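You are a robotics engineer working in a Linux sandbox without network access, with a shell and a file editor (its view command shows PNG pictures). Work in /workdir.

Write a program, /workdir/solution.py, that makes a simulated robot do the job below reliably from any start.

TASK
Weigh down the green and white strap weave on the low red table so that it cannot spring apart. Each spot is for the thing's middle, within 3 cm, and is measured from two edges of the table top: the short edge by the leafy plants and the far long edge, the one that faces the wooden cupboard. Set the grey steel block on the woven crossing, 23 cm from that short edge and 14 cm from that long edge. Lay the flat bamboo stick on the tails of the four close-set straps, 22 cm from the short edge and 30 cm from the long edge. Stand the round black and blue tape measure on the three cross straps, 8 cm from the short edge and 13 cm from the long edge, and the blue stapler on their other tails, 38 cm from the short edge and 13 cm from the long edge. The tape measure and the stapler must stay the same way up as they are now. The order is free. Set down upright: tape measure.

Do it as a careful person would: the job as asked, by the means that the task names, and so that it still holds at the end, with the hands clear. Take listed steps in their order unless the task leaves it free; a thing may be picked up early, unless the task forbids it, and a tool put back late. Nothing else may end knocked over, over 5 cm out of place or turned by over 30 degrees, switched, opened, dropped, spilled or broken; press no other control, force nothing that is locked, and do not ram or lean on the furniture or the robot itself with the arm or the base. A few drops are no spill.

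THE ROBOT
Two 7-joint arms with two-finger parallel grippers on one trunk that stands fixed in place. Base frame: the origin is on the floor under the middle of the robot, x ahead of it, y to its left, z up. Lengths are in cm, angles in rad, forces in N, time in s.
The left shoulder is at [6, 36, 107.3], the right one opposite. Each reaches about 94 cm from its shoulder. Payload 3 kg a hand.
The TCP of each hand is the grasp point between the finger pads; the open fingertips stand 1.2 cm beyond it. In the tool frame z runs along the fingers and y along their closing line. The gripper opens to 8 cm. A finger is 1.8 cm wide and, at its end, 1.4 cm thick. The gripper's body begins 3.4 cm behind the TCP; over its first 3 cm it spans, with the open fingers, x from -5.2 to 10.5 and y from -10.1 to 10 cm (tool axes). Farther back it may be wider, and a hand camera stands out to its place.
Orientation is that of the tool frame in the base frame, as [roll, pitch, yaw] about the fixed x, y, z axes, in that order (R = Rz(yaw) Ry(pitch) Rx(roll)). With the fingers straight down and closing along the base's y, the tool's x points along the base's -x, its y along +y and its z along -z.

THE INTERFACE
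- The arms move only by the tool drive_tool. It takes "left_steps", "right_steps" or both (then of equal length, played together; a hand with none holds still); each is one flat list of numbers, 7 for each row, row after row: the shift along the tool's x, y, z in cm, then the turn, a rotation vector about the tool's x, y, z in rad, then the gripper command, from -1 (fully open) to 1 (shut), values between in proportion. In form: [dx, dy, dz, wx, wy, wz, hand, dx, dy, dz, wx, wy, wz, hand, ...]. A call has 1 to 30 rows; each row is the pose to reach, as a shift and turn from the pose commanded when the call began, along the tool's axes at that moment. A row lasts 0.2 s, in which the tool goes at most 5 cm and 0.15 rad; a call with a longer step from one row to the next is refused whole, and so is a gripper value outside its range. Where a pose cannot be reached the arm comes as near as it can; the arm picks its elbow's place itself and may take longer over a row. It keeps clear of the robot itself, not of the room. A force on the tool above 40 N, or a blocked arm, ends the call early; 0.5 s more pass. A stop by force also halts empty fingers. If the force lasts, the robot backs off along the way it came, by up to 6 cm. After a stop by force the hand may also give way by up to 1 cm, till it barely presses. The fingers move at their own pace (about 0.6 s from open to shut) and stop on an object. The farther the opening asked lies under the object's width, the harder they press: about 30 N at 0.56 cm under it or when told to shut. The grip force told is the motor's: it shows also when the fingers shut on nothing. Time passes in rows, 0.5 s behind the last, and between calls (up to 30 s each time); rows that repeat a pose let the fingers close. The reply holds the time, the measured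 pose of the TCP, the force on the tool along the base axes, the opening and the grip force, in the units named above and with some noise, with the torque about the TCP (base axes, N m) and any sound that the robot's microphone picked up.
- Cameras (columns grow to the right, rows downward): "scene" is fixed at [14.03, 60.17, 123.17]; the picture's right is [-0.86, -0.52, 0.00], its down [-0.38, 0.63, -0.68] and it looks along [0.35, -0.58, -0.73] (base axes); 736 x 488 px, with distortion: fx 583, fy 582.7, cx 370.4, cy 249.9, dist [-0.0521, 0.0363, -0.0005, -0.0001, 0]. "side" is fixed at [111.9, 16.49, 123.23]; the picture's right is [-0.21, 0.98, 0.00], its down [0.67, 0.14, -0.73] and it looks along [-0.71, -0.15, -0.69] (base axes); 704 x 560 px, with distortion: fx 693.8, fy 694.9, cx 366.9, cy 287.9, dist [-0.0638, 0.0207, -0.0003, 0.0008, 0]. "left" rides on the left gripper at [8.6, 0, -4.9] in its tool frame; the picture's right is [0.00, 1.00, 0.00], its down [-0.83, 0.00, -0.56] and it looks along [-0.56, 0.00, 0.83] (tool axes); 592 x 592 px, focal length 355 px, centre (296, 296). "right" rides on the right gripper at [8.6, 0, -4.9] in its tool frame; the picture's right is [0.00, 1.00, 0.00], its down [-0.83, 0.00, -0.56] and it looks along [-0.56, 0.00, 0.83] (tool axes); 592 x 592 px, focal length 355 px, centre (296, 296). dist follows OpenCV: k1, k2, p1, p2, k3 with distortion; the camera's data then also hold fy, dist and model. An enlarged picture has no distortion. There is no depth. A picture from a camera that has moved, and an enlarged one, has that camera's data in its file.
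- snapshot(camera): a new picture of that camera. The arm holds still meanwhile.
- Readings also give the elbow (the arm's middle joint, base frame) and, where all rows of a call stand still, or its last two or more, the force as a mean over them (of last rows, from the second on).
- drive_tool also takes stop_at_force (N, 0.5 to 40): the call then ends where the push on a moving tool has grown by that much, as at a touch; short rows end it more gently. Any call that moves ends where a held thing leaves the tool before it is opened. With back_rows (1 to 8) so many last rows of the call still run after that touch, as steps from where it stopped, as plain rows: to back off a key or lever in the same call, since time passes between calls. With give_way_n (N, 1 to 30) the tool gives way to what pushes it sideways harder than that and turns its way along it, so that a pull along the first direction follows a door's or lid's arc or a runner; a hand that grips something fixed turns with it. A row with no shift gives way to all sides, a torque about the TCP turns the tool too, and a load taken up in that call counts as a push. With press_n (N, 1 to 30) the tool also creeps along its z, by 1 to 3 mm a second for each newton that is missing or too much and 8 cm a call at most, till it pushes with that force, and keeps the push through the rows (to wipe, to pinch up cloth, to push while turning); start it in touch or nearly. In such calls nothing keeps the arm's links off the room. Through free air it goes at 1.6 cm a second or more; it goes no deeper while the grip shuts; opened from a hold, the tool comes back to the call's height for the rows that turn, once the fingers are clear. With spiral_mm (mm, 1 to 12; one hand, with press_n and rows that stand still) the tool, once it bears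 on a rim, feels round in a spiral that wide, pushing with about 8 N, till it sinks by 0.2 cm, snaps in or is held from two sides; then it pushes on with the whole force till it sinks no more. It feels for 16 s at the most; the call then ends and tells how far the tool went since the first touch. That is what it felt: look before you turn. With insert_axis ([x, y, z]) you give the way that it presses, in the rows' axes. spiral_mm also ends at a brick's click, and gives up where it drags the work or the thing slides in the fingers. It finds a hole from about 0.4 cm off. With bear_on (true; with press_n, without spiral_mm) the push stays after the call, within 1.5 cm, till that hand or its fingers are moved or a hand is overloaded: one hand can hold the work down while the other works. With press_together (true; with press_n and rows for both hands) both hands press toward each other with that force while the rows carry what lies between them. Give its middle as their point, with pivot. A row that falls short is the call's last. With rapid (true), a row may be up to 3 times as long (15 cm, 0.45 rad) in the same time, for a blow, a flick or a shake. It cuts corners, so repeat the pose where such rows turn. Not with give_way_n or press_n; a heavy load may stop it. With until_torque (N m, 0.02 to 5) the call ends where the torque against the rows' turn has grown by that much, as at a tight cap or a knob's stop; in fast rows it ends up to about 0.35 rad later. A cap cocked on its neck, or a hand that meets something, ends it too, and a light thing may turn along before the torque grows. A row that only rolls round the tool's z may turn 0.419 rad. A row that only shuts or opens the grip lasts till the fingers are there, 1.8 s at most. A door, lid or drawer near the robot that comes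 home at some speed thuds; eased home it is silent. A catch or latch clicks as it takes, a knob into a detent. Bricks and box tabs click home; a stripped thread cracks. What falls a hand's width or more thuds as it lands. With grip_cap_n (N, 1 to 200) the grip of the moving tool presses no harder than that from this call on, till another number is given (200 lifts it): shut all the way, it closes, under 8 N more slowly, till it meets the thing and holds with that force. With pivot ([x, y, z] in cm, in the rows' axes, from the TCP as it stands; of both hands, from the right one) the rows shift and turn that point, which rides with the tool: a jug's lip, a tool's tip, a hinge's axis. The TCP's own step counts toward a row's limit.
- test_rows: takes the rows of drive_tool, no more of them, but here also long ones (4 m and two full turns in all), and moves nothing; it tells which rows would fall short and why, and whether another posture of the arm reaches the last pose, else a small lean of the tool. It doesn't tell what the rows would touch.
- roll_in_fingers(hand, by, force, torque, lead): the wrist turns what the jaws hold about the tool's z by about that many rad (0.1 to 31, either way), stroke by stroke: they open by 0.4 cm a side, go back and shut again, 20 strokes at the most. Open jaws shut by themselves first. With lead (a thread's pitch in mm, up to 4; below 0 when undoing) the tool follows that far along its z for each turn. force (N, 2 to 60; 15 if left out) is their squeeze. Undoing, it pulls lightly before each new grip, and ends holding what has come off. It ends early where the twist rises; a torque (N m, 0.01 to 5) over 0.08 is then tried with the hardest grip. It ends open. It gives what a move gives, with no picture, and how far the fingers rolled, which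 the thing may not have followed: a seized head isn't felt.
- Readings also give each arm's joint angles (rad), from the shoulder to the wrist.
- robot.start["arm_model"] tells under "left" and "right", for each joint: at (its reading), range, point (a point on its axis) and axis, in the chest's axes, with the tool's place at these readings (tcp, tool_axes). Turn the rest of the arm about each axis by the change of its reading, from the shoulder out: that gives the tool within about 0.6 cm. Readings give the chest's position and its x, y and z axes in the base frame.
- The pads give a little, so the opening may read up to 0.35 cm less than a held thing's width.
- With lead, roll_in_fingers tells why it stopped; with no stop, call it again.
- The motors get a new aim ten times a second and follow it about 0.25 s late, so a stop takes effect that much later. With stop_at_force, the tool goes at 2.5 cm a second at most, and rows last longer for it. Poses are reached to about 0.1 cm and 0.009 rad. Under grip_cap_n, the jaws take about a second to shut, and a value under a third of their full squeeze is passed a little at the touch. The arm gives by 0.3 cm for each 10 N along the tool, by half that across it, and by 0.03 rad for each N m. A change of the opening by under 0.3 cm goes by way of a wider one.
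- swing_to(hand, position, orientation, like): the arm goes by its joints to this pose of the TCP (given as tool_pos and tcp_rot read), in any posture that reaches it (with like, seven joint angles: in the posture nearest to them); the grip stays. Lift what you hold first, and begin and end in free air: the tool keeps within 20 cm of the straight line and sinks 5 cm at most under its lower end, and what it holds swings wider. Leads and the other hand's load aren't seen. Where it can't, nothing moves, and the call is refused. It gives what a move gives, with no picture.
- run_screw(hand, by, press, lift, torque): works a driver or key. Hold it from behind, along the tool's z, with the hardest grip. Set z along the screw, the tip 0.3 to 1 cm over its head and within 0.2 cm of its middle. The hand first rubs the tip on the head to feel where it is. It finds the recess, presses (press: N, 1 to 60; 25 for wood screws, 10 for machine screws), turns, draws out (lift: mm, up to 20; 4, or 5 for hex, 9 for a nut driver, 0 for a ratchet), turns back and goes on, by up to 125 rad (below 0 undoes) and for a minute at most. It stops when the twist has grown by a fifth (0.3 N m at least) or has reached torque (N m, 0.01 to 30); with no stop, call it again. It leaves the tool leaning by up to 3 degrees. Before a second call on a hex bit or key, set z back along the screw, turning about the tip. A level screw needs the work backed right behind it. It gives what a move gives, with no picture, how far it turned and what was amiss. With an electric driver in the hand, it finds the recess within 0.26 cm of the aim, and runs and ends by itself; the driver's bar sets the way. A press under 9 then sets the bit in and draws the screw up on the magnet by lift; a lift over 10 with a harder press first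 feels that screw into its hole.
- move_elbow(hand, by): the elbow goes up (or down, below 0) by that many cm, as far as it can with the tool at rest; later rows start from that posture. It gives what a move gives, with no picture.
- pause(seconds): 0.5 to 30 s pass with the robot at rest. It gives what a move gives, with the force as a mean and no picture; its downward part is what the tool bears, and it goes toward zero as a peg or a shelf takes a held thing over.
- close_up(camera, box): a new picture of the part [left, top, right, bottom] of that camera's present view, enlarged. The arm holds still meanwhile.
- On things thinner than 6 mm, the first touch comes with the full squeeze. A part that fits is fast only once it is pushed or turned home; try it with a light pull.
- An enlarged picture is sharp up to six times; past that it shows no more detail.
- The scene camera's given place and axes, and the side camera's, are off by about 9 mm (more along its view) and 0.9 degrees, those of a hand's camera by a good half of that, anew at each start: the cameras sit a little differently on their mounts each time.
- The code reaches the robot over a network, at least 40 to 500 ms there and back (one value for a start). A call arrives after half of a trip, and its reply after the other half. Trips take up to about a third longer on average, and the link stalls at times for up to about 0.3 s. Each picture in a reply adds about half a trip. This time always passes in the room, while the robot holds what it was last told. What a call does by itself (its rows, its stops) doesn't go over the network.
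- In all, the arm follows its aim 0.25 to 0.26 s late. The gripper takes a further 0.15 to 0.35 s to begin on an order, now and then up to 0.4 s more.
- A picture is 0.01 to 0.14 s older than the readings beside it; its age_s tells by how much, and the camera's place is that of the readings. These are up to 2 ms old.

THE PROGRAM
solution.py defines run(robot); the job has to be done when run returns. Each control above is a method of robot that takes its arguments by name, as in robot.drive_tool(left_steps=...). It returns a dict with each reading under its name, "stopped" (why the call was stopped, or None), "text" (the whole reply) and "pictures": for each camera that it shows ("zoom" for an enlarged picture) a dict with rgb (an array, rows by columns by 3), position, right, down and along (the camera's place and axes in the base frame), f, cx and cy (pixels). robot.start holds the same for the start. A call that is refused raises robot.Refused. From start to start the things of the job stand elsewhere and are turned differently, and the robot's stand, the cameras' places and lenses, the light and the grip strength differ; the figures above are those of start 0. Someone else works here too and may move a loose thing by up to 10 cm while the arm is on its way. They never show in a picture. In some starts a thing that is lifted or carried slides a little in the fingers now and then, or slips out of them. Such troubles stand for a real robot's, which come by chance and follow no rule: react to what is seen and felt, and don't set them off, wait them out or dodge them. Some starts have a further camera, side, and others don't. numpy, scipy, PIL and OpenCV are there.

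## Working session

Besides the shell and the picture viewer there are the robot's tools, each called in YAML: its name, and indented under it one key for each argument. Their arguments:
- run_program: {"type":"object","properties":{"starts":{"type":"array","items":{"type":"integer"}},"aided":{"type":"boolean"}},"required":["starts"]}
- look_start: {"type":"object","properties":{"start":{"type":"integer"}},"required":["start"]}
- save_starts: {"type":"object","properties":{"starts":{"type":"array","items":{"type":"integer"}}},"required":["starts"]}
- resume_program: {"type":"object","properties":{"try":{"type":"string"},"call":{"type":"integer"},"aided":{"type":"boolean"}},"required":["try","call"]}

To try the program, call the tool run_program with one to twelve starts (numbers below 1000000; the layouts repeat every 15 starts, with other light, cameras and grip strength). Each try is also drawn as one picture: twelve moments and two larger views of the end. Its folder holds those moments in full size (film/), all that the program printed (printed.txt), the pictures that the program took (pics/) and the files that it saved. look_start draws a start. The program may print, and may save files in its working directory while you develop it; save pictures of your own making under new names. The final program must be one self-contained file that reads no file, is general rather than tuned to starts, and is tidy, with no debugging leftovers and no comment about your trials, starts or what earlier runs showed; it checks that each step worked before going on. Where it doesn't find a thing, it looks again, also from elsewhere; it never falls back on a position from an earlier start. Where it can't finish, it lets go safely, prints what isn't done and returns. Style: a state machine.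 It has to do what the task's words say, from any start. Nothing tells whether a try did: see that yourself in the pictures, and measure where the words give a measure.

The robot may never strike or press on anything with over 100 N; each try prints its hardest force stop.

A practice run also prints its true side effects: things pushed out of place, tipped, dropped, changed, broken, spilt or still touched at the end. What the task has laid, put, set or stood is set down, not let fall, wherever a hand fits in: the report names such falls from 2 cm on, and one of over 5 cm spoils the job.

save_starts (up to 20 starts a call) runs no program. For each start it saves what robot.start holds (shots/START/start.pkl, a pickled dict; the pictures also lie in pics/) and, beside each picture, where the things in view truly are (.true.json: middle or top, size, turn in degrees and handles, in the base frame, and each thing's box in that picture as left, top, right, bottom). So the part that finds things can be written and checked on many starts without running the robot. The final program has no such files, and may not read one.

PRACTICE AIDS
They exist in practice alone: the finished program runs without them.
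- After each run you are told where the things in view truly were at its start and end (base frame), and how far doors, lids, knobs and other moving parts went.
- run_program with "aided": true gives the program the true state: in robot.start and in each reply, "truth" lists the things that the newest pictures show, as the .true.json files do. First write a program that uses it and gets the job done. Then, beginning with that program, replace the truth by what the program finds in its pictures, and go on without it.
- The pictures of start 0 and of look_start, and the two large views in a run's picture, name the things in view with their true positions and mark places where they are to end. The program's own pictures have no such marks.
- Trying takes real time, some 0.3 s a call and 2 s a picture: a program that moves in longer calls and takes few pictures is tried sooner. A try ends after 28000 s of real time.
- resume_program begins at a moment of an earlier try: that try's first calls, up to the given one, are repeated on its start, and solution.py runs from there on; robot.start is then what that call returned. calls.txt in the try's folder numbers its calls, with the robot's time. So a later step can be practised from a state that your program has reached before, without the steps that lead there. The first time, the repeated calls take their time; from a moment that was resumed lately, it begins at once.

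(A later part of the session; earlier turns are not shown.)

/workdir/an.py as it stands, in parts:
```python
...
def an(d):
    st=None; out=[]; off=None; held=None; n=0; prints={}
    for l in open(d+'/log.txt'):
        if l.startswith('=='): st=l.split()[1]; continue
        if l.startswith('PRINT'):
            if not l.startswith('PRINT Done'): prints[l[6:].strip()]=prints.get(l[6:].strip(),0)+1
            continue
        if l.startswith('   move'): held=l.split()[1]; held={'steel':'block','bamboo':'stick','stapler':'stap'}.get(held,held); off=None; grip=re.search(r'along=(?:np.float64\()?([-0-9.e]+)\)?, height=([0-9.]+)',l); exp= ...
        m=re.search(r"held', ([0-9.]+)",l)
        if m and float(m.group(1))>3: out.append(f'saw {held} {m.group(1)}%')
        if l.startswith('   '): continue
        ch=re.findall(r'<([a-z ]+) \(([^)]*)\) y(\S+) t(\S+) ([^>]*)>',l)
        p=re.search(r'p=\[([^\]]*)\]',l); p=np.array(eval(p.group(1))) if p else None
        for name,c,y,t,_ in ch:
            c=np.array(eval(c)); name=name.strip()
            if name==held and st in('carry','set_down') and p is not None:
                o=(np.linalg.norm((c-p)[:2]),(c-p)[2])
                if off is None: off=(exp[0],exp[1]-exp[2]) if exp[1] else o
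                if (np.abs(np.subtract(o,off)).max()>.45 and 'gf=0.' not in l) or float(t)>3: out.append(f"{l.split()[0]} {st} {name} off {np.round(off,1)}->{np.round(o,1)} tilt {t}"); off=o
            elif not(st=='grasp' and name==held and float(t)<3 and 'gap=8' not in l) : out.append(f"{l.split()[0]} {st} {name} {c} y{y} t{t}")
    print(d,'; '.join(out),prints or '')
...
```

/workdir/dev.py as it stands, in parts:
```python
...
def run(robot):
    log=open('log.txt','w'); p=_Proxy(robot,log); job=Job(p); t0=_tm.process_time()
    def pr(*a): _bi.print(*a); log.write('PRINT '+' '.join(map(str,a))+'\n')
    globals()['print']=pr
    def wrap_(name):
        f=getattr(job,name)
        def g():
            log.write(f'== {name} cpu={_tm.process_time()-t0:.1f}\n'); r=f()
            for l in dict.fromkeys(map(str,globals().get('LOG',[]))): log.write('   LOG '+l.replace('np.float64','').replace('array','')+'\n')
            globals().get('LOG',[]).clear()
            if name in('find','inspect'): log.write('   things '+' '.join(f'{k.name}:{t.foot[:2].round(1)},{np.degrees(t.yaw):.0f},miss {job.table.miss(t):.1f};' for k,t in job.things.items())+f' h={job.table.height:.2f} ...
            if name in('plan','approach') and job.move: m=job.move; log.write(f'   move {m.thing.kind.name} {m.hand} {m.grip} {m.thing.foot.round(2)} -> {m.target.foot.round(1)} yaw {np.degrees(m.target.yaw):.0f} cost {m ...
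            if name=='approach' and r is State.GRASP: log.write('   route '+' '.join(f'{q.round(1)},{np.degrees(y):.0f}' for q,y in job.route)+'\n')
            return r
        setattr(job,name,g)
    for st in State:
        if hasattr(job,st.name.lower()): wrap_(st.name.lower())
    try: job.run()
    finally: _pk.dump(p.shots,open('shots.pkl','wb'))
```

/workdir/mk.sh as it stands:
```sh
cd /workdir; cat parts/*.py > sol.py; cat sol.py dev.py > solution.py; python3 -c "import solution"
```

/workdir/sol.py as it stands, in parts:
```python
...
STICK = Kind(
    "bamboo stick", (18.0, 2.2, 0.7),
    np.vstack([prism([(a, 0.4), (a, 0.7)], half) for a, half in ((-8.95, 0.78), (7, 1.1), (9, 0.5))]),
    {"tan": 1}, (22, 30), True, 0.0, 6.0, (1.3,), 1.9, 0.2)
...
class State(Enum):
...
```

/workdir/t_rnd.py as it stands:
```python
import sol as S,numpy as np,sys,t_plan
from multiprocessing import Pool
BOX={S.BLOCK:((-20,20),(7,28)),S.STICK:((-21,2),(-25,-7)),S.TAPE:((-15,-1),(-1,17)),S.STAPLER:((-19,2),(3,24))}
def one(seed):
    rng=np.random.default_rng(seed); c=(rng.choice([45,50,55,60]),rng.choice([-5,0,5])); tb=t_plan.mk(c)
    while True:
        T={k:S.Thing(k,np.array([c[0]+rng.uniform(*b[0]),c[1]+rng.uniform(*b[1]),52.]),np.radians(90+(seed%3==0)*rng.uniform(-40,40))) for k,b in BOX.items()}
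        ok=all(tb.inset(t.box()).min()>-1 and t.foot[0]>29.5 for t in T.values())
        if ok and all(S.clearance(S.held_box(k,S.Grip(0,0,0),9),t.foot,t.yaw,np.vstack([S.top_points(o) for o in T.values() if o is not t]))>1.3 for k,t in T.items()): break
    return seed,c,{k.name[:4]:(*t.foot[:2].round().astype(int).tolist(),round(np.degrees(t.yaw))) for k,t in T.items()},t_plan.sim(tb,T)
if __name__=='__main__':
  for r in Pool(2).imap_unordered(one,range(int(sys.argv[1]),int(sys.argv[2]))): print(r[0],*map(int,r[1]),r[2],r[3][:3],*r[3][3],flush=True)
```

```bash
cd /workdir && sleep 45; cat my/plan.txt; export OMP_NUM_THREADS=1 OPENBLAS_NUM_THREADS=1; timeout 480 python3 t_rnd.py 60 160 > my/rnd.txt 2>&1; wc -l my/rnd.txt; grep "False" my/rnd.txt | sed 's/np.float64//g'; grep -E "z(5|6|7|8|9)," my/rnd.txt | wc -l; grep -o "(True, [0-9.]*" my/rnd.txt | cut -c8- | sort -n | tail -5 | tr '\n' ' '
```

```text
0 True 0.7 measu:r,a0.0,c0.6,z4,L33 block:l,a0.0,c0.6,z4,L36 stapl:l,a0.5,c0.7,z4,L31 stick:l,a0.0,c0.1,z4,L18
1 True 8.5 measu:r,a0.0,c1.6,z4,L34 stick:r,a0.0,c0.2,z4,L14 stapl*:l,a0.5,c0.7,z4,L9 block:r,a0.0,c0.1,z4,L26 stapl:l,a0.5,c0.3,z4,L28
2 True 4.9 stick:r,a0.0,c0.2,z4,L17 stapl*:l,a0.5,c1.4,z4,L30 measu:r,a0.0,c0.6,z4,L51 block:r,a0.0,c0.7,z4,L22 stapl:l,a0.5,c0.4,z4,L20
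3 True 0.6 measu:r,a0.0,c0.6,z4,L38 block:l,a0.0,c0.4,z4,L35 stapl:r,a0.5,c0.7,z4,L27 stick:l,a0.0,c0.0,z4,L11
4 True 4.2 measu:r,a0.0,c0.6,z4,L37 stapl:l,a0.5,c0.7,z4,L9 stick:l,a0.0,c0.0,z4,L11 block*:l,a0.0,c0.2,z4,L15 block:r,a0.0,c0.1,z4,L35
5 True 0.8 measu:r,a0.0,c0.6,z4,L32 stapl:l,a1.3,c1.2,z4,L39 block:r,a0.8,c1.7,z4,L36 stick:l,a0.0,c0.0,z4,L13
6 True 26.4 stapl:l,a0.5,c1.4,z4,L16 measu*:l,a0.0,c0.7,z4,L10 stick:r,a-4.0,c0.8,z4,L18 measu:r,a0.0,c0.3,z4,L20 block*:l,a0.0,c0.2,z4,L32 block:r,a0.0,c0.2,z4,L6
7 True 1.6 measu:r,a0.0,c0.6,z4,L41 stick:l,a6.0,c0.9,z4,L15 stapl:r,a0.5,c0.7,z4,L19 block:l,a0.0,c0.2,z4,L45
8 True 5.8 stick:r,a0.0,c0.2,z4,L12 stapl*:l,a3.0,c2.2,z4,L40 measu:r,a0.0,c0.6,z4,L37 block:r,a0.0,c0.1,z4,L44 stapl:l,a0.5,c0.3,z4,L8
9 True 4.1 measu:r,a0.0,c0.6,z4,L34 stapl:l,a0.5,c0.6,z4,L26 stick:r,a0.0,c0.4,z4,L18 block*:l,a0.0,c0.2,z4,L21 block:r,a0.0,c0.1,z4,L30
10 True 1.1 block:l,a0.0,c0.2,z4,L35 stapl:l,a0.5,c0.6,z4,L37 measu:r,a0.0,c0.6,z4,L30 stick:l,a0.0,c0.1,z4,L11
11 True 0.7 measu:r,a0.0,c0.6,z4,L29 stapl:l,a0.5,c1.4,z4,L28 block:r,a0.0,c0.1,z4,L44 stick:l,a0.0,c0.1,z4,L13
12 True 2.1 measu:r,a0.0,c0.6,z4,L41 stick:l,a2.0,c0.4,z4,L19 block*:l,a0.0,c0.8,z4,L19 block:r,a0.0,c0.2,z4,L5 stapl:r,a0.5,c0.7,z4,L30
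13 True 0.8 measu:r,a0.0,c0.6,z4,L31 stapl:l,a0.5,c0.7,z4,L30 block:l,a0.0,c0.6,z4,L37 stick:r,a0.0,c0.2,z4,L15
14 True 0.6 measu:r,a0.0,c0.6,z4,L39 block:l,a0.0,c0.8,z4,L18 stapl:r,a0.5,c0.7,z4,L27 stick:l,a0.0,c0.0,z4,L14
100 my/rnd.txt
122 60 5 {'stee': (76, 14, 90), 'bamb': (54, -6, 90), 'tape': (59, 13, 90), 'stap': (46, 25, 90)} (False, 1.0, (4.200000000000003)) stick:l,a0.0,c0.1,z4,L3 measu:r,a0.0,c1.3,z4,L33
143 60 0 {'stee': (79, 18, 90), 'bamb': (55, -9, 90), 'tape': (47, 7, 90), 'stap': (48, 20, 90)} (False, 1.1, (4.200000000000005)) stick:l,a0.0,c0.1,z4,L4 measu:r,a0.0,c0.6,z4,L43 stapl:l,a0.5,c0.9,z4,L25
156 60 -5 {'stee': (75, 8, 114), 'bamb': (48, -22, 62), 'tape': (56, -6, 78), 'stap': (45, 12, 120)} (False, 0.7, (4.200000000000003)) stick:r,a-2.0,c0.6,z4,L9 measu:r,a0.0,c0.6,z4,L26
0
30.3 35.0 40.4 49.5 50.3 
```

```bash
cd /workdir && cp dev.py dev_plain.py && python3 - <<'E'
s=open('dev.py').read()
s=s.replace("    try: job.run()","""    rounds=[0]; fin=job.finish
    def again():
        rounds[0]+=1; log.write(f'PRINT round {rounds[0]}\\n')
        if rounds[0]==1: job.things={k:replace(t,unsettled=True) for k,t in job.things.items()}
        elif rounds[0]==2: object.__setattr__(STICK,'spot',(24,25))
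        elif rounds[0]==3: object.__setattr__(STICK,'spot',(22,30))
        else: return fin()
        return State.PLAN
    job.finish=again
    try: job.run()""")
open('dev.py','w').write(s)
E
sh mk.sh
```

```text
(no output)
```

run_program:
  starts: [57,62,63]
  aided: true

```text
start 57: the program ran to its end; ended at 528 s after 330 calls; force stops 0; side effects: none; picture: runs/014_start57/film.png
truly, at the start (base frame, cm): steel weight middle [68.4, 2.2, 53.2], turned 90.0 degrees; red table top top [50.0, -5.0, 52.0], turned 88.0 degrees; bamboo packing stick middle [30.2, -28.7, 52.4], turned 90.0 degrees; tape measure middle [46.6, 11.0, 55.3], turned 90.0 degrees; stapler middle [31.5, 10.3, 53.6], turned 90.0 degrees; second long strap on the red table middle [53.7, -15.8, 52.1]; far cross strap on the red table middle [56.8, -18.8, 52.2]; first long strap on the red table middle [57.6, -17.0, 52.1]; spare strap on the red table middle [44.5, 4.7, 52.1]; middle cross strap on the red table middle [59.8, -15.7, 52.1]; fourth long strap on the red table middle [56.1, -11.6, 52.1]; third long strap on the red table middle [59.2, -13.4, 52.6]; near cross strap on the red table middle [63.0, -12.9, 52.3]; low table middle [50.0, -5.0, 26.0], turned 88.0 degrees; stapler arm middle [31.5, 10.4, 56.1], turned to -0.0 degrees (shut 0.0, open 9.0)
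truly, at the end (base frame, cm): steel weight middle [57.3, -13.3, 53.4], turned 88.0 degrees; red table top top [50.0, -5.0, 52.0], turned 88.0 degrees; bamboo packing stick middle [41.3, -14.5, 52.5], turned 89.0 degrees; tape measure middle [58.1, -28.5, 55.4], turned -2.0 degrees; stapler middle [58.5, 1.4, 53.7], turned -2.0 degrees; stapler arm middle [58.7, 1.4, 56.2], turned to -0.0 degrees (shut 0.0, open 9.0); far cross strap on the red table middle [56.8, -18.8, 52.1]; second long strap on the red table middle [53.6, -15.9, 52.1]; spare strap on the red table middle [44.5, 4.7, 52.1]; first long strap on the red table middle [57.6, -17.0, 52.0]; middle cross strap on the red table middle [59.7, -15.7, 52.1]; third long strap on the red table middle [59.2, -13.4, 52.4]; fourth long strap on the red table middle [56.1, -11.6, 52.0]; near cross strap on the red table middle [62.9, -12.9, 52.3]; low table middle [50.0, -5.0, 26.0], turned 88.0 degrees
truly, parts that move: stapler arm turns from 0 (shut) to 9 (open) degrees: -0 at the start, -0 to -0 on the way, -0 at the end
Done: the tape measure is 0.2 cm from its spot.
Done: the steel block is 0.3 cm from its spot.
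Done: the stapler is 0.0 cm from its spot.
Done: the bamboo stick is 0.3 cm from its spot.

start 62: the program ran to its end; ended at 477 s after 333 calls; force stops 0; side effects: none; picture: runs/014_start62/film.png
truly, at the start (base frame, cm): steel weight middle [57.8, 11.0, 53.3], turned 90.0 degrees; red table top top [60.0, 0.0, 52.0], turned 88.0 degrees; bamboo packing stick middle [40.2, -22.0, 52.4], turned 90.0 degrees; tape measure middle [45.7, 3.7, 55.4], turned 90.0 degrees; stapler middle [52.3, 11.5, 53.7], turned 90.0 degrees; stapler arm middle [52.3, 11.7, 56.2], turned to -0.0 degrees (shut 0.0, open 9.0); spare strap on the red table middle [54.5, 9.7, 52.1]; far cross strap on the red table middle [66.8, -13.8, 52.2]; second long strap on the red table middle [63.7, -10.8, 52.1]; first long strap on the red table middle [67.6, -11.9, 52.1]; middle cross strap on the red table middle [69.8, -10.7, 52.1]; third long strap on the red table middle [69.2, -8.3, 52.6]; low table middle [60.0, 0.0, 26.0], turned 88.0 degrees; fourth long strap on the red table middle [66.1, -6.5, 52.1]; near cross strap on the red table middle [73.0, -7.9, 52.3]
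truly, at the end (base frame, cm): steel weight middle [67.6, -8.6, 53.4], turned 88.0 degrees; red table top top [60.0, 0.0, 52.0], turned 88.0 degrees; bamboo packing stick middle [51.4, -9.1, 52.5], turned 88.0 degrees; tape measure middle [68.0, -23.7, 55.4], turned -2.0 degrees; stapler middle [69.2, 6.3, 53.7], turned 179.0 degrees; far cross strap on the red table middle [66.8, -13.8, 52.1]; stapler arm middle [69.1, 6.3, 56.2], turned to -0.0 degrees (shut 0.0, open 9.0); second long strap on the red table middle [63.7, -10.8, 52.1]; spare strap on the red table middle [54.5, 9.7, 52.1]; first long strap on the red table middle [67.6, -11.9, 52.0]; middle cross strap on the red table middle [69.8, -10.7, 52.1]; third long strap on the red table middle [69.2, -8.4, 52.4]; fourth long strap on the red table middle [66.1, -6.5, 52.0]; near cross strap on the red table middle [73.0, -7.9, 52.3]; low table middle [60.0, 0.0, 26.0], turned 88.0 degrees
truly, parts that move: stapler arm turns from 0 (shut) to 9 (open) degrees: -0 at the start, -0 to 0.2 on the way, -0 at the end
Done: the tape measure is 0.2 cm from its spot.
Done: the steel block is 0.2 cm from its spot.
Done: the stapler is 0.2 cm from its spot.
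Done: the bamboo stick is 0.0 cm from its spot.

start 63: the program ran to its end; ended at 432 s after 303 calls; force stops 0; side effects: none; picture: runs/014_start63/film.png
truly, at the start (base frame, cm): steel weight middle [49.8, 25.6, 53.2], turned 90.0 degrees; red table top top [50.0, 0.0, 52.0], turned 88.0 degrees; bamboo packing stick middle [31.1, -9.0, 52.4], turned 90.0 degrees; tape measure middle [47.1, 13.0, 55.4], turned 90.0 degrees; stapler middle [35.3, 17.9, 53.6], turned 90.0 degrees; middle cross strap on the red table middle [59.8, -10.7, 52.1]; far cross strap on the red table middle [56.8, -13.8, 52.2]; first long strap on the red table middle [57.6, -11.9, 52.1]; near cross strap on the red table middle [63.0, -7.9, 52.3]; third long strap on the red table middle [59.2, -8.3, 52.6]; second long strap on the red table middle [53.7, -10.8, 52.1]; fourth long strap on the red table middle [56.1, -6.5, 52.1]; low table middle [50.0, 0.0, 26.0], turned 88.0 degrees; stapler arm middle [35.3, 18.1, 56.1], turned to -0.0 degrees (shut 0.0, open 9.0); spare strap on the red table middle [44.5, 9.7, 52.1]
truly, at the end (base frame, cm): steel weight middle [57.5, -8.8, 53.4], turned 87.0 degrees; red table top top [50.0, 0.0, 52.0], turned 88.0 degrees; bamboo packing stick middle [41.5, -9.5, 52.5], turned 88.0 degrees; tape measure middle [58.0, -23.7, 55.4], turned -2.0 degrees; stapler middle [58.7, 6.3, 53.7], turned -1.0 degrees; stapler arm middle [58.8, 6.3, 56.2], turned to -0.0 degrees (shut 0.0, open 9.0); far cross strap on the red table middle [56.8, -13.8, 52.1]; spare strap on the red table middle [44.5, 9.7, 52.1]; second long strap on the red table middle [53.7, -10.8, 52.1]; first long strap on the red table middle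 [57.6, -11.9, 52.0]; middle cross strap on the red table middle [59.8, -10.7, 52.1]; third long strap on the red table middle [59.2, -8.4, 52.4]; fourth long strap on the red table middle [56.1, -6.5, 52.0]; near cross strap on the red table middle [63.0, -7.9, 52.3]; low table middle [50.0, 0.0, 26.0], turned 88.0 degrees
truly, parts that move: stapler arm turns from 0 (shut) to 9 (open) degrees: -0 at the start, -0 to -0 on the way, -0 at the end
Done: the tape measure is 0.2 cm from its spot.
Done: the steel block is 0.2 cm from its spot.
Done: the stapler is 0.2 cm from its spot.
Done: the bamboo stick is 0.3 cm from its spot.
```

```bash
cd /workdir && cp dev_plain.py dev.py && cat mk.sh && wc -l parts/* && cat parts/00_head.py parts/05_things.py parts/10_view.py
```

```text
cd /workdir; cat parts/*.py > sol.py; cat sol.py dev.py > solution.py; python3 -c "import solution"
   37 parts/00_head.py
  104 parts/05_things.py
  249 parts/10_view.py
  251 parts/20_find.py
  290 parts/30_plan.py
   91 parts/40_arm.py
  291 parts/50_job.py
 1313 total
"""Weigh down the strap weave on the low red table with four things.

The hand cameras survey the table and calibrate themselves on the straps. A
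state machine then plans, grasps, carries, sets down and checks one thing at a
time. Lengths are in cm, angles in rad, and places in the robot's base frame.
"""
import itertools
from dataclasses import dataclass, field, replace
from enum import Enum, auto

import cv2
import numpy as np
from scipy.ndimage import map_coordinates
from scipy.optimize import least_squares, minimize
from scipy.spatial.transform import Rotation

HANDS = ("left", "right")
UP = np.array([0.0, 0.0, 1.0])


# ---------------------------------------------------------------- geometry

def turn(yaw):
    """Rotation about the vertical."""
    c, s = np.cos(yaw), np.sin(yaw)
    return np.array([[c, -s, 0.0], [s, c, 0.0], [0.0, 0.0, 1.0]])


def wrap(angle, period=2 * np.pi):
    return (angle + period / 2) % period - period / 2


def tool_axes(yaw, tilt=0.0):
    """Fingers down and closing across the direction yaw, leaning by tilt."""
    lean = Rotation.from_rotvec([0.0, tilt, 0.0]).as_matrix()
    return turn(yaw) @ np.diag([-1.0, 1.0, -1.0]) @ lean


# ------------------------------------------------------------------ things

def prism(profile, half_width):
    """Corner points of a side profile (length, height) given some width."""
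    return np.array([(a, side * half_width, z) for a, z in profile for side in (-1, 1)], float)


def arch(middle, radius, start=0.0, end=np.pi):
    return [(middle[0] + radius * np.cos(a), middle[1] + radius * np.sin(a))
            for a in np.linspace(start, end, 11)]


@dataclass(frozen=True, eq=False)
class Kind:
    """A thing's shape and looks; its own x is its length, and z is 0 at its foot."""
    name: str
    size: tuple
    figure: np.ndarray      # corners of the convex part by which it is recognised
    colours: dict           # how much each colour class speaks for that part
    spot: tuple             # from the plants' edge and from the far edge
    lengthwise: bool        # whether it ends along the table, or across it
    balance: float          # where along its length it is best held
    leeway: float           # how far from there it may be held
    grip_heights: tuple     # of the TCP over its foot, best first
    grip_width: float
    weight: float


TAPE = Kind(
    "tape measure", (7.2, 3.4, 6.7),
    np.vstack([prism([(-3.4, 0), (3.4, 0), (3.6, 2.5), (2.6, 6.0)] + arch((-0.2, 3.3), 3.3), 1.35),
               prism(arch((-0.2, 3.3), 2.7, 0, 2 * np.pi), 1.68)]),
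    {"dark": 1, "blue": 1, "pale": 0.3}, (8, 13), False, 0.0, 0.8, (4.0, 4.5), 3.2, 2.5)
STAPLER = Kind(
    "stapler", (15.0, 3.8, 6.0),
    np.vstack([prism([(-6.1, 4.7), (-6.1, 5.4), (-2, 5.2), (3, 4.5), (6.7, 3.7), (6.7, 3.0)], 1.62),
               prism([(-6.7, 4.8), (-6.7, 5.6), (-4, 6.0), (0, 5.7), (4, 5.0), (7.2, 3.9), (7.1, 3.1)], 0.8)]),
    {"blue": 1}, (38, 13), False, 0.5, 5.0, (4.1,), 3.45, 2.5)
BLOCK = Kind(
    "steel block", (12.0, 4.0, 2.5), prism([(-6, 2.45), (6, 2.45)], 2.0),
    {"pale": 1, "dark": 0.95}, (23, 14), True, 0.0, 1.6, (1.7, 2.2), 4.0, 9.2)
STICK = Kind(
    "bamboo stick", (18.0, 2.2, 0.7),
    np.vstack([prism([(a, 0.4), (a, 0.7)], half) for a, half in ((-8.95, 0.78), (7, 1.1), (9, 0.5))]),
    {"tan": 1}, (22, 30), True, 0.0, 6.0, (1.3,), 1.9, 0.2)
KINDS = (TAPE, BLOCK, STAPLER, STICK)


@dataclass(frozen=True, eq=False)
class Thing:
    kind: Kind
    foot: np.ndarray            # the middle of its underside
    yaw: float
    unsettled: bool = False     # taken up, and not yet set down again by hand

    def to_world(self, points):
        return np.asarray(points, float) @ turn(self.yaw).T + self.foot

    def box(self, margin=0.0):
        length, width, height = self.kind.size
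        end = length / 2 + margin
        return self.to_world(prism([(-end, 0), (-end, height), (end, height), (end, 0)], width / 2 + margin))


@dataclass
class Table:
    corner: np.ndarray      # on the top, where the plants' edge meets the far edge
    axes: np.ndarray        # rows: away from the plants, and away from the far edge
    size: np.ndarray
    straps: tuple = None    # a grid, and the share of strap in each of its cells

    @property
    def height(self):
        return self.corner[2]

    @property
    def yaw(self):
        return np.arctan2(self.axes[0, 1], self.axes[0, 0])

    def to_world(self, spots):
        return self.corner + np.asarray(spots, float) @ self.axes

    def to_spot(self, points):
        return (np.asarray(points) - self.corner) @ self.axes.T

    def inset(self, points):
        """How far within the top's edges the points lie."""
        spots = self.to_spot(points)
        return np.minimum(spots, self.size - spots).min(-1)

    def outline(self, margin=0.0):
        return self.to_world(np.array([(0, 0), (1, 0), (1, 1), (0, 1)]) * (self.size - 2 * margin) + margin)

    def strap_share(self, points):
        grid, share = self.straps
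        return float(map_coordinates(share, grid.index(points).T, order=1).mean())

    def goal(self, kind):
        return Thing(kind, self.to_world(kind.spot), self.yaw + (0.0 if kind.lengthwise else np.pi / 2))

    def miss(self, thing):
        return float(np.linalg.norm(self.to_spot(thing.foot) - thing.kind.spot))


# ---------------------------------------------------------------- pictures

@dataclass
class Grid:
    """A level raster; its rows run along x and its columns along y."""
    origin: np.ndarray
    shape: tuple
    cell: float

    @classmethod
    def around(cls, middle, reach, cell):
        reach = np.broadcast_to(np.asarray(reach, float), 2)
        return cls(np.asarray(middle[:2]) - reach, tuple((2 * reach / cell).astype(int) + 1), cell)

    def place(self, index):
        return self.origin + np.asarray(index) * self.cell

    def index(self, place):
        return (np.asarray(place)[..., :2] - self.origin) / self.cell


@dataclass(eq=False)
class Camera:
    """What has been learnt of a hand camera: its mount's shift and turn, and its colour cast."""
    mount: np.ndarray = field(default_factory=lambda: np.zeros(6))
    whites: list = field(default_factory=list)

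    def learn_white(self, rgb):
        """Note the colour of the opened fingers' white shanks."""
        height, width = rgb.shape[:2]
        strip = rgb[int(0.92 * height):int(0.95 * height)]
        shanks = np.hstack([strip[:, int(a * width):int((a + 0.035) * width)] for a in (0.05, 0.915)])
        white = np.median(shanks, (0, 1)) + 1
        self.whites.append(white / white.mean())

    def balanced(self, rgb):
        return rgb / np.clip(np.median(self.whites, 0), 0.85, 1.15).astype(np.float32)


class View:
    """A picture of a hand camera; the fingers are fully open unless their corners are given."""

    def __init__(self, camera, picture, fingers=None):
        self.camera = camera
        self.rgb = np.ascontiguousarray(picture["rgb"], np.uint8)
        self.told_position = np.array(picture["position"], float)
        self.told_axes = np.array([picture["right"], picture["down"], picture["along"]], float)
        f = picture["f"]
        self.lens = np.array([[f, 0, picture["cx"]], [0, picture.get("fy", f), picture["cy"]], [0, 0, 1.0]])
        if picture.get("dist") is not None:
            self.rgb = cv2.undistort(self.rgb, self.lens, np.array(picture["dist"], float))
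        self.lens[:2, 2] -= 0.5
        if fingers is None:
            camera.learn_white(self.rgb)
            self.open_sight = self._past_the_fingers()
        else:
            self.open_sight = 1 - np.maximum(*map(self.paint, fingers))
        self.colours = colour_classes(camera.balanced(self.rgb))

    def _past_the_fingers(self):
        """1 where the opened fingers cannot hide the scene."""
        height, width = self.rgb.shape[:2]
        mask = np.ones((height, width), np.float32)
        finger = np.array([(0, 0.81), (0.13, 0.66), (0.33, 0.66), (0.33, 0.91), (0.18, 1), (0, 1)])
        for outline in (finger, (1, 0) + finger * (-1, 1)):
            cv2.fillPoly(mask, [np.int32(outline * (width, height))], 0)
        return mask

    def frame(self, mount=None):
        mount = self.camera.mount if mount is None else mount
        axes = Rotation.from_rotvec(mount[3:]).as_matrix() @ self.told_axes
        return self.told_position + mount[:3] @ self.told_axes, axes

    def matrix(self, mount=None):
        position, axes = self.frame(mount)
        return self.lens @ np.c_[axes, -axes @ position]

    def project(self, points):
        return project(self.matrix(), points)

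    def silhouette(self, points, matrix=None):
        """The outline of the convex body with these corners, cut off behind the lens."""
        matrix = self.matrix() if matrix is None else matrix
        ahead = points @ matrix[2, :3] + matrix[2, 3] > 1.0
        if ahead.sum() < 3:
            return np.zeros((3, 2))
        pixels = np.clip(project(matrix, points[ahead]), -4 * len(self.rgb), 5 * len(self.rgb))
        return cv2.convexHull(pixels.astype(np.float32))[:, 0].astype(float)

    def paint(self, points):
        """A mask of the convex body with these corners."""
        mask = np.zeros(self.rgb.shape[:2], np.float32)
        return cv2.fillConvexPoly(mask, np.int32(np.round(self.silhouette(points))), 1)

    def on_plane(self, height):
        """Where each pixel's ray meets the level plane at that height (far off if it doesn't)."""
        position, axes = self.frame()
        rows, columns = np.indices(self.rgb.shape[:2])
        rays = np.dstack([columns, rows, np.ones(rows.shape)]) @ (np.linalg.inv(self.lens).T @ axes)
        return position + rays * (height - position[2]) / np.minimum(rays[..., 2:], -1e-3)

    def from_above(self, image, grid, height):
        """The image as it falls on the level plane at that height."""
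        to_world = np.array([[0, grid.cell, grid.origin[0]], [grid.cell, 0, grid.origin[1]],
                             [0, 0, height], [0, 0, 1]])
        warp = self.matrix() @ to_world
        flat = cv2.warpPerspective(image, warp, grid.shape[::-1],
                                   flags=cv2.INTER_LINEAR | cv2.WARP_INVERSE_MAP)
        rows, columns = np.ogrid[:grid.shape[0], :grid.shape[1]]
        flat[warp[2, 0] * columns + warp[2, 1] * rows + warp[2, 2] < 1.0] = 0
        return flat


def project(matrix, points):
    seen = np.asarray(points, float) @ matrix[:, :3].T + matrix[:, 3]
    return seen[..., :2] / np.maximum(seen[..., 2:], 0.5)


def ramp(value, low, high):
    return np.clip((value - low) / (high - low), 0.0, 1.0)


def colour_classes(rgb):
    """How much each pixel looks like each material, from 0 to 1."""
    r, g, b = cv2.split(cv2.GaussianBlur(rgb, (0, 0), 0.7) + 8)
    warm, yellow = np.log(r / g), np.log(g / b)
    light = (r + g + b) / 3
    red = ramp(warm, 0.22, 0.42) * (1 - ramp(yellow, 0.14, 0.28))
    green = ramp(-warm, 0.2, 0.4) * ramp(yellow, -0.1, 0.0)
    blue = ramp(-yellow, 0.1, 0.24) * ramp(-warm, -0.1, 0.02)
    tan = ramp(yellow, 0.14, 0.28) * ramp(warm, -0.02, 0.06) * ramp(light, 60, 85)
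    plain = np.clip(1 - red - green - blue - tan, 0, 1)
    pale = ramp(light, 125, 165)
    leaf = ramp(yellow, 0.25, 0.4) * ramp(-warm, -0.05, 0.03)
    return {"red": red, "green": green, "blue": blue, "tan": tan, "leaf": leaf,
            "pale": plain * pale, "dark": plain * (1 - pale)}


# ------------------------------------------------------------- calibration

WORKSPACE = ((55.0, 0.0), (45.0, 55.0))
STRAP_THICKNESS = 0.1


def red_from_above(views, grid, height):
    """Per view, the red of the table on a level plane, and where that view reaches."""
    return (np.array([v.from_above(v.colours["red"] * v.open_sight, grid, height) for v in views]),
            np.array([v.from_above(v.open_sight, grid, height) for v in views]))


def rough_table_height(views):
    """The level at which the views agree best about where the red is."""
    grid = Grid.around(*WORKSPACE, 0.5)
    heights = np.arange(30.0, min(v.told_position[2] for v in views) - 10)

    def agreement(height):
        red, seen = red_from_above(views, grid, height)
        both = (red.sum(0) ** 2 - (red ** 2).sum(0)).sum()
        either = (red.sum(0) * seen.sum(0) - (red * seen).sum(0)).sum()
        return both / (either + 1)

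    return max(heights, key=agreement)


def match_marks(views, height, search):
    """Pixels (marks, views, 2) of corners on the table, NaN where a view misses one."""
    grid = Grid.around(*WORKSPACE, 0.1)
    half, reach = 11, int(search / grid.cell)
    flats = [v.from_above(v.rgb, grid, height) for v in views]
    reds, seens = red_from_above(views, grid, height)
    wide = np.ones((2 * half + 3,) * 2, np.uint8)
    usable = [cv2.erode(np.uint8(seen > 0.99), wide, borderValue=0) for seen in seens]
    tracks = []
    for source, flat in enumerate(flats):
        near_red = np.uint8(cv2.blur(reds[source], (41, 41)) > 0.25) * usable[source]
        corners = cv2.goodFeaturesToTrack(flat[..., 1], 60, 0.004, 10, mask=near_red, blockSize=7)
        for column, row in ([] if corners is None else corners[:, 0].astype(int)):
            patch = flat[row - half:row + half + 1, column - half:column + half + 1]
            track = np.full((len(views), 2), np.nan)
            for i, other in enumerate(flats):
                spot = (row, column) if i == source else find_patch(other, patch, row, column, reach)
                if spot is not None and usable[i][int(spot[0]), int(spot[1])]:
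                    track[i] = views[i].project([*grid.place(spot), height])
            if np.isfinite(track[:, 0]).sum() >= 3:
                tracks.append(track)
    return np.array(tracks).reshape(-1, len(views), 2)


def find_patch(image, patch, row, column, reach):
    """Row and column of the one clear match of the patch near a place, or None."""
    half = len(patch) // 2
    top, left = max(row - half - reach, 0), max(column - half - reach, 0)
    window = image[top:row + half + reach + 1, left:column + half + reach + 1]
    likeness = cv2.matchTemplate(window, patch, cv2.TM_CCOEFF_NORMED)
    r, c = np.unravel_index(likeness.argmax(), likeness.shape)
    if likeness[r, c] < 0.85 or not (0 < r < likeness.shape[0] - 1 and 0 < c < likeness.shape[1] - 1):
        return None
    around = likeness[r - 1:r + 2, c - 1:c + 2].astype(float)
    likeness[max(r - 4, 0):r + 5, max(c - 4, 0):c + 5] = 0
    if likeness.max() > around[1, 1] - 0.03:
        return None
    slope = np.array([around[2, 1] - around[0, 1], around[1, 2] - around[1, 0]]) / 2
    cross = (around[2, 2] + around[0, 0] - around[0, 2] - around[2, 0]) / 4
    bend = np.array([[np.diff(around[:, 1], 2)[0], cross], [cross, np.diff(around[1], 2)[0]]])
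    step = np.clip(-np.linalg.pinv(bend) @ slope, -1, 1)
    return top + half + r + step[0], left + half + c + step[1]


def triangulate(matrices, tracks):
    """The marks' places, and by how many pixels each sighting misses its mark."""
    seen = np.isfinite(tracks[..., 0])
    pixels = np.nan_to_num(tracks)
    lines = (pixels[..., None] * matrices[:, None, 2] - matrices[:, :2]) * seen[..., None, None]
    lines = lines.reshape(len(tracks), -1, 4)
    normal = np.einsum("nki,nkj->nij", lines, lines)
    marks = -np.linalg.solve(normal[:, :3, :3], normal[:, :3, 3:])[..., 0]
    misses = np.stack([project(matrix, marks) for matrix in matrices], 1) - pixels
    return marks, misses * seen[..., None]


def calibrate(views):
    """Fit both cameras' mounts to marks on the table; gives the table's height, or None."""
    cameras = list(dict.fromkeys(view.camera for view in views))
    spread = np.tile([0.5] * 3 + [0.009] * 3, len(cameras))

    def solve(values, tracks):
        trial = dict(zip(cameras, np.split(values * spread, len(cameras))))
        return triangulate(np.array([v.matrix(trial[v.camera]) for v in views]), tracks)

    height, values = rough_table_height(views), np.zeros(len(spread))
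    for search, tolerances in ((3.0, (12.0, 4.0, 2.0)), (0.8, (1.5, 1.0))):
        tracks = match_marks(views, height, search)
        for tolerance in tolerances:
            if len(tracks) < 20:
                return None
            values = least_squares(lambda x: np.r_[solve(x, tracks)[1].ravel(), 0.5 * x], values,
                                   loss="soft_l1", f_scale=0.4).x
            marks, misses = solve(values, tracks)
            good = np.abs(misses).max((1, 2)) < tolerance
            tracks, marks = tracks[good], marks[good]
        if len(tracks) < 20:
            return None
        for camera, mount in zip(cameras, np.split(values * spread, len(cameras))):
            camera.mount = mount
        levels = marks[np.abs(marks[:, 2] - np.median(marks[:, 2])) < 1.0, 2]
        height = np.percentile(levels, 20)
    return float(height) - STRAP_THICKNESS
```

```bash
cd /workdir && cat parts/20_find.py
```

```text
# ------------------------------------------------------------------ finding

class Evidence:
    """What one view says for (+1) and against (-1) a body, summed quickly within outlines."""

    def __init__(self, view, likeness, weight):
        self.view, self.matrix = view, view.matrix()
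        self.votes, self.weight = (2 * likeness - 1) * weight, weight
        self.sums = [np.cumsum(np.pad(image, 1), 1, dtype=float) for image in (self.votes, weight)]

    def within(self, points, what=0):
        """The votes (what=0) or the visible area (what=1) within the body's outline."""
        outline = self.view.silhouette(points, self.matrix)
        outline = np.vstack([outline, outline[:1]])
        lengths = np.r_[0, np.cumsum(np.hypot(*np.diff(outline, axis=0).T))]
        stations = np.union1d(lengths, np.linspace(0, lengths[-1], 200))
        x, y = (np.interp(stations, lengths, outline[:, i]) for i in (0, 1))
        middles = [(y[1:] + y[:-1]) / 2 + 1, (x[1:] + x[:-1]) / 2 + 0.5]
        return map_coordinates(self.sums[what], middles, order=1, mode="nearest") @ np.diff(y)

    def full_area(self, points):
        return cv2.contourArea(self.view.silhouette(points, self.matrix).astype(np.float32))


def climb(score, start, steps):
    """The nearest peak of a score."""
    start = np.asarray(start, float)
    simplex = np.vstack([np.zeros(len(start)), np.eye(len(start))])
    found = minimize(lambda x: -score(start + x * steps), simplex[0], method="Nelder-Mead",
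                     options={"initial_simplex": simplex, "xatol": 0.02, "fatol": np.inf, "maxfev": 400})
    return start + found.x * steps, -found.fun


def mean_from_above(views, images, weights, grid, height):
    """The weighted mean of per-view images on a level plane, and the sum of the weights."""
    total = sum(v.from_above(image * weight, grid, height) for v, image, weight in zip(views, images, weights))
    cover = sum(v.from_above(weight, grid, height) for v, weight in zip(views, weights))
    return total / np.maximum(cover, 0.2), cover


def find_table(views, height):
    """The red top's rectangle, with the plants' short edge and the far long edge told apart."""
    grid = Grid.around(*WORKSPACE, 0.25)
    sights = [v.open_sight for v in views]
    red, cover = mean_from_above(views, [v.colours["red"] for v in views], sights, grid, height)
    mask = cv2.morphologyEx(np.uint8(red > 0.5), cv2.MORPH_OPEN, np.ones((7, 7), np.uint8))
    mask = cv2.morphologyEx(mask, cv2.MORPH_CLOSE, np.ones((45, 45), np.uint8))
    count, labels, stats, _ = cv2.connectedComponentsWithStats(mask)
    if count < 2:
        return None
    cells = np.argwhere(labels == 1 + stats[1:, cv2.CC_STAT_AREA].argmax())
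    middle, size, degrees = cv2.minAreaRect(grid.place(cells).astype(np.float32))
    yaw = np.radians(degrees) + (np.pi / 2 if size[0] < size[1] else 0.0)

    def table(x, y, yaw, length, width, side=1):
        across = turn(yaw)[:, 1] * -np.sign(turn(yaw)[:2, 1] @ (x, y))
        axes, size = np.array([side * turn(yaw)[:, 0], across]), np.array([length, width])
        return Table(np.array([x, y, height]) - size / 2 @ axes, axes, size)

    evidence = [Evidence(v, v.colours["red"], v.open_sight) for v in views]
    best = np.array([*middle, yaw, max(size), min(size)])
    for steps in ([0.5, 0.5, 0.015, -1, -1], [0.2, 0.2, 0.005, 0.3, 0.3]):
        best, _ = climb(lambda x: sum(e.within(table(*x).outline()) for e in evidence), best, np.array(steps))
    leaves, _ = mean_from_above(views, [v.colours["leaf"] for v in views], sights, grid, height)

    def leafiness(candidate):
        beyond = list(itertools.product(np.arange(-22, -4, 0.5), np.arange(0, candidate.size[1], 0.5)))
        return map_coordinates(leaves, grid.index(candidate.to_world(beyond)).T, order=0).mean()

    found = max((table(*best, side) for side in (1, -1)), key=leafiness)
    corners = found.outline(-2.0)
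    rim = np.linspace(corners, np.roll(corners, 1, 0), 30)
    in_sight = map_coordinates(cover, grid.index(rim).T, order=1) > 0.5
    holds_spots = all(found.inset(found.to_world(kind.spot)) > 5 for kind in KINDS)
    found.debug = [leafiness(table(*best, side)) for side in (1, -1)], in_sight.mean(1)
    return found if holds_spots and in_sight.mean(1).min() > 0.5 else None


def map_straps(views, table, things):
    grid = Grid.around(*WORKSPACE, 0.25)
    bare = [v.open_sight * over_table(v, table) * clear_of(v, things) for v in views]
    straps = [v.colours["green"] + v.colours["pale"] for v in views]
    return grid, ramp(mean_from_above(views, straps, bare, grid, table.height)[0], 0.3, 0.7)


def over_table(view, table):
    """1 where the table top is the background."""
    return np.float32(table.inset(view.on_plane(table.height)) > 0.4)


def clear_of(view, things):
    """1 where the picture shows none of these things."""
    mask = np.ones(view.rgb.shape[:2], np.float32)
    for thing in things:
        mask *= 1 - view.paint(thing.box(0.1))
    return mask


def gather_evidence(kind, views, table, others):
    """Greys count only against the red top; other things' places count as unknown."""
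    evidence = []
    for view in views:
        likeness = sum(share * view.colours[name] for name, share in kind.colours.items())
        weight = view.open_sight * clear_of(view, others)
        if "dark" in kind.colours:
            weight = weight * over_table(view, table)
        evidence.append(Evidence(view, likeness, weight))
    return evidence


def rough_places(kind, evidence, table, count=3):
    """The best few matches of the figure's plan view, anywhere on the table."""
    grid = Grid.around(table.to_world(table.size / 2), table.size.max() / 2 + 10, 0.4)
    level = table.height + np.percentile(kind.figure[:, 2], 60)
    votes, cover = mean_from_above([e.view for e in evidence], [np.sign(e.votes) for e in evidence],
                                   [e.weight for e in evidence], grid, level)
    cells = grid.place(np.stack(np.indices(grid.shape), -1))
    on_table = table.inset(np.dstack([cells, np.zeros(grid.shape)])) > -0.5
    half = np.ptp(kind.figure[:, :2], axis=0) / 2
    offsets = np.stack(np.mgrid[-28:29, -28:29], -1) * grid.cell
    yaws, scores = np.arange(0, np.pi, np.pi / 24), []
    for yaw in yaws:
        beyond = (np.abs(offsets @ turn(yaw)[:2, :2]) - half).max(-1)
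        inner, ring = beyond <= 0, (beyond > 0.3) & (beyond < 1.5)
        kernel = inner / inner.sum() - 0.3 * ring / ring.sum()
        scores.append(np.where(on_table, cv2.filter2D(votes, -1, kernel.astype(np.float32)), -1))
    scores, places = np.array(scores), []
    for _ in range(count):
        i, row, column = np.unravel_index(scores.argmax(), scores.shape)
        if scores[i, row, column] < 0.15:
            break
        places.append(Thing(kind, np.array([*cells[row, column], table.height]), yaws[i]))
        scores[:, np.linalg.norm(cells - cells[row, column], axis=-1) < kind.size[0] / 3] = -1
    return places


def refine(thing, evidence):
    """The thing moved to where its figure best covers its colours, and the votes it gets there."""
    def moved(shift):
        return replace(thing, foot=thing.to_world([shift[0], shift[1], 0]), yaw=thing.yaw + shift[2])

    def votes(shift):
        figure = moved(shift).to_world(thing.kind.figure)
        return sum(e.within(figure) for e in evidence)

    shift = np.zeros(3)
    for scale in (1.0, 0.4):
        shift, total = climb(votes, shift, scale * np.array([0.6, 0.4, 0.8 / thing.kind.size[0]]))
    return moved(shift), total


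def snap_to_edges(guesses, evidence):
    """The block, near a guess, where its outline parts steel from other shades; colour alone takes in pale straps."""
    corner = BLOCK.figure.max(0)
    outward = np.repeat([(1, 0, 0), (-1, 0, 0), (0, 1, 0), (0, -1, 0)], 14, axis=0)
    rim = (outward + np.cross(UP, outward) * np.tile(np.linspace(-0.85, 0.85, 14), 4)[:, None] + UP) * corner
    shades = [np.log(cv2.GaussianBlur(e.view.rgb, (0, 0), 0.7) + np.float32(20)) for e in evidence]

    def sample(image, pixels):
        return cv2.remap(image, pixels.astype(np.float32), None, cv2.INTER_LINEAR)

    def contrast(trial, shifts):
        inner, outer = (trial.to_world(shifts[:, None] + rim + side * outward) for side in (-0.25, 0.2))
        total = np.zeros(len(shifts))
        for e, shade in zip(evidence, shades):
            within, beyond = e.view.project(inner), e.view.project(outer)
            step = np.abs(sample(shade, within) - sample(shade, beyond)).max(-1)
            total += (0.5 * sample(e.votes, within) + sample(e.weight, within) * ramp(step, 0.03, 0.4)).mean(1)
        return total

    shifts = np.array(list(itertools.product(np.arange(-2.6, 2.65, 0.1), np.arange(-1.2, 1.25, 0.1), [0.0])))
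    trials = [replace(guess, yaw=guess.yaw + swing) for guess in guesses for swing in np.arange(-0.12, 0.13, 0.02)]
    scores = np.array([contrast(trial, shifts) for trial in trials])
    i, j = np.unravel_index(scores.argmax(), scores.shape)
    return replace(trials[i], foot=trials[i].to_world(shifts[j]))


def judge(thing, evidence):
    """The figure's mean vote, its lead over the rim around it, and how many views' worth of it is seen."""
    figure = thing.kind.figure
    inner = thing.to_world(figure)
    outer = thing.to_world(figure + np.sign(figure - figure.mean(0)) * (0.8, 0.8, 0))
    votes, area, wide_votes, wide_area = (
        sum(e.within(body, what) for e in evidence) for body in (inner, outer) for what in (0, 1))
    fill = votes / max(area, 1.0)
    seen = sum(e.within(inner, 1) / max(e.full_area(inner), 1.0) for e in evidence)
    return fill, fill - (wide_votes - votes) / max(wide_area - area, 1.0), seen


def convincing(fill, lead, seen):
    return fill > 0.6 and lead > 0.5 and seen > 0.4


def find_thing(kind, views, table, others, guesses=None):
    """The thing near one of the guesses, or else anywhere on the table; None if it isn't seen."""
    evidence = gather_evidence(kind, views, table, others)
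    best, best_mark = None, 0.0
    for guess in guesses or rough_places(kind, evidence, table):
        flips = (0.0,) if guesses or kind is BLOCK else (0.0, np.pi)
        thing, _ = max((refine(replace(guess, yaw=guess.yaw + flip), evidence) for flip in flips),
                       key=lambda found: found[1])
        if kind is BLOCK:
            thing = snap_to_edges([guess, thing], evidence)
        fill, lead, seen = judge(thing, evidence)
        LOG.append((kind.name, thing.foot[:2].round(1), round(fill, 2), round(lead, 2), round(seen, 1)))
        if convincing(fill, lead, seen) and fill + lead > best_mark:
            best, best_mark = thing, fill + lead
    return best


LOG = []


def find_things(views, table):
    """Every thing that the views show; the tall and plainly coloured ones first, as they hide the rest."""
    things = {}
    for kind in (STAPLER, TAPE, BLOCK, STICK):
        thing = find_thing(kind, views, table, things.values())
        if thing:
            things[kind] = thing
    return things


def hides(other, thing, view):
    """Whether the other thing may stand between the camera and the thing."""
    eye = view.frame()[0]
    nearer = np.linalg.norm((other.foot - eye)[:2]) < np.linalg.norm((thing.foot - eye)[:2]) + thing.kind.size[0] / 2
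    return nearer and other.kind.size[2] > 1


def has_moved(thing, views):
    """Whether a view shows the table top, or green straps, where the thing should be."""
    for view in views:
        bare, _, seen = judge(thing, [Evidence(view, view.colours["red"] + view.colours["green"], view.open_sight)])
        LOG.append(("bare", thing.kind.name, round(float(bare), 2), round(float(seen), 2)))
        if bare > -0.2 and seen > 0.5:
            return True
    return False


def has_slid(thing, before, now):
    """Whether the hand's camera now sees something else where it saw the thing in its fingers."""
    likeness = sum(before.colours[name] for name in thing.kind.colours)
    body = before.paint(thing.to_world(thing.kind.figure)) * before.open_sight * (likeness > 0.7)
    body = cv2.erode(body, np.ones((5, 5), np.uint8))
    earlier, later = (np.log(cv2.GaussianBlur(view.rgb, (0, 0), 2) + 20.0) for view in (before, now))
    maybe_gleam = (now.colours["pale"] > 0.3) | (now.colours["blue"] > 0.5)
    other_hue = (np.ptp(later - earlier, axis=-1) > 0.22) & ~maybe_gleam
    LOG.append(("held", round(float(100 * (body * other_hue).sum() / body.sum()), 1)))
    return (body * other_hue).sum() > 0.06 * body.sum()
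```

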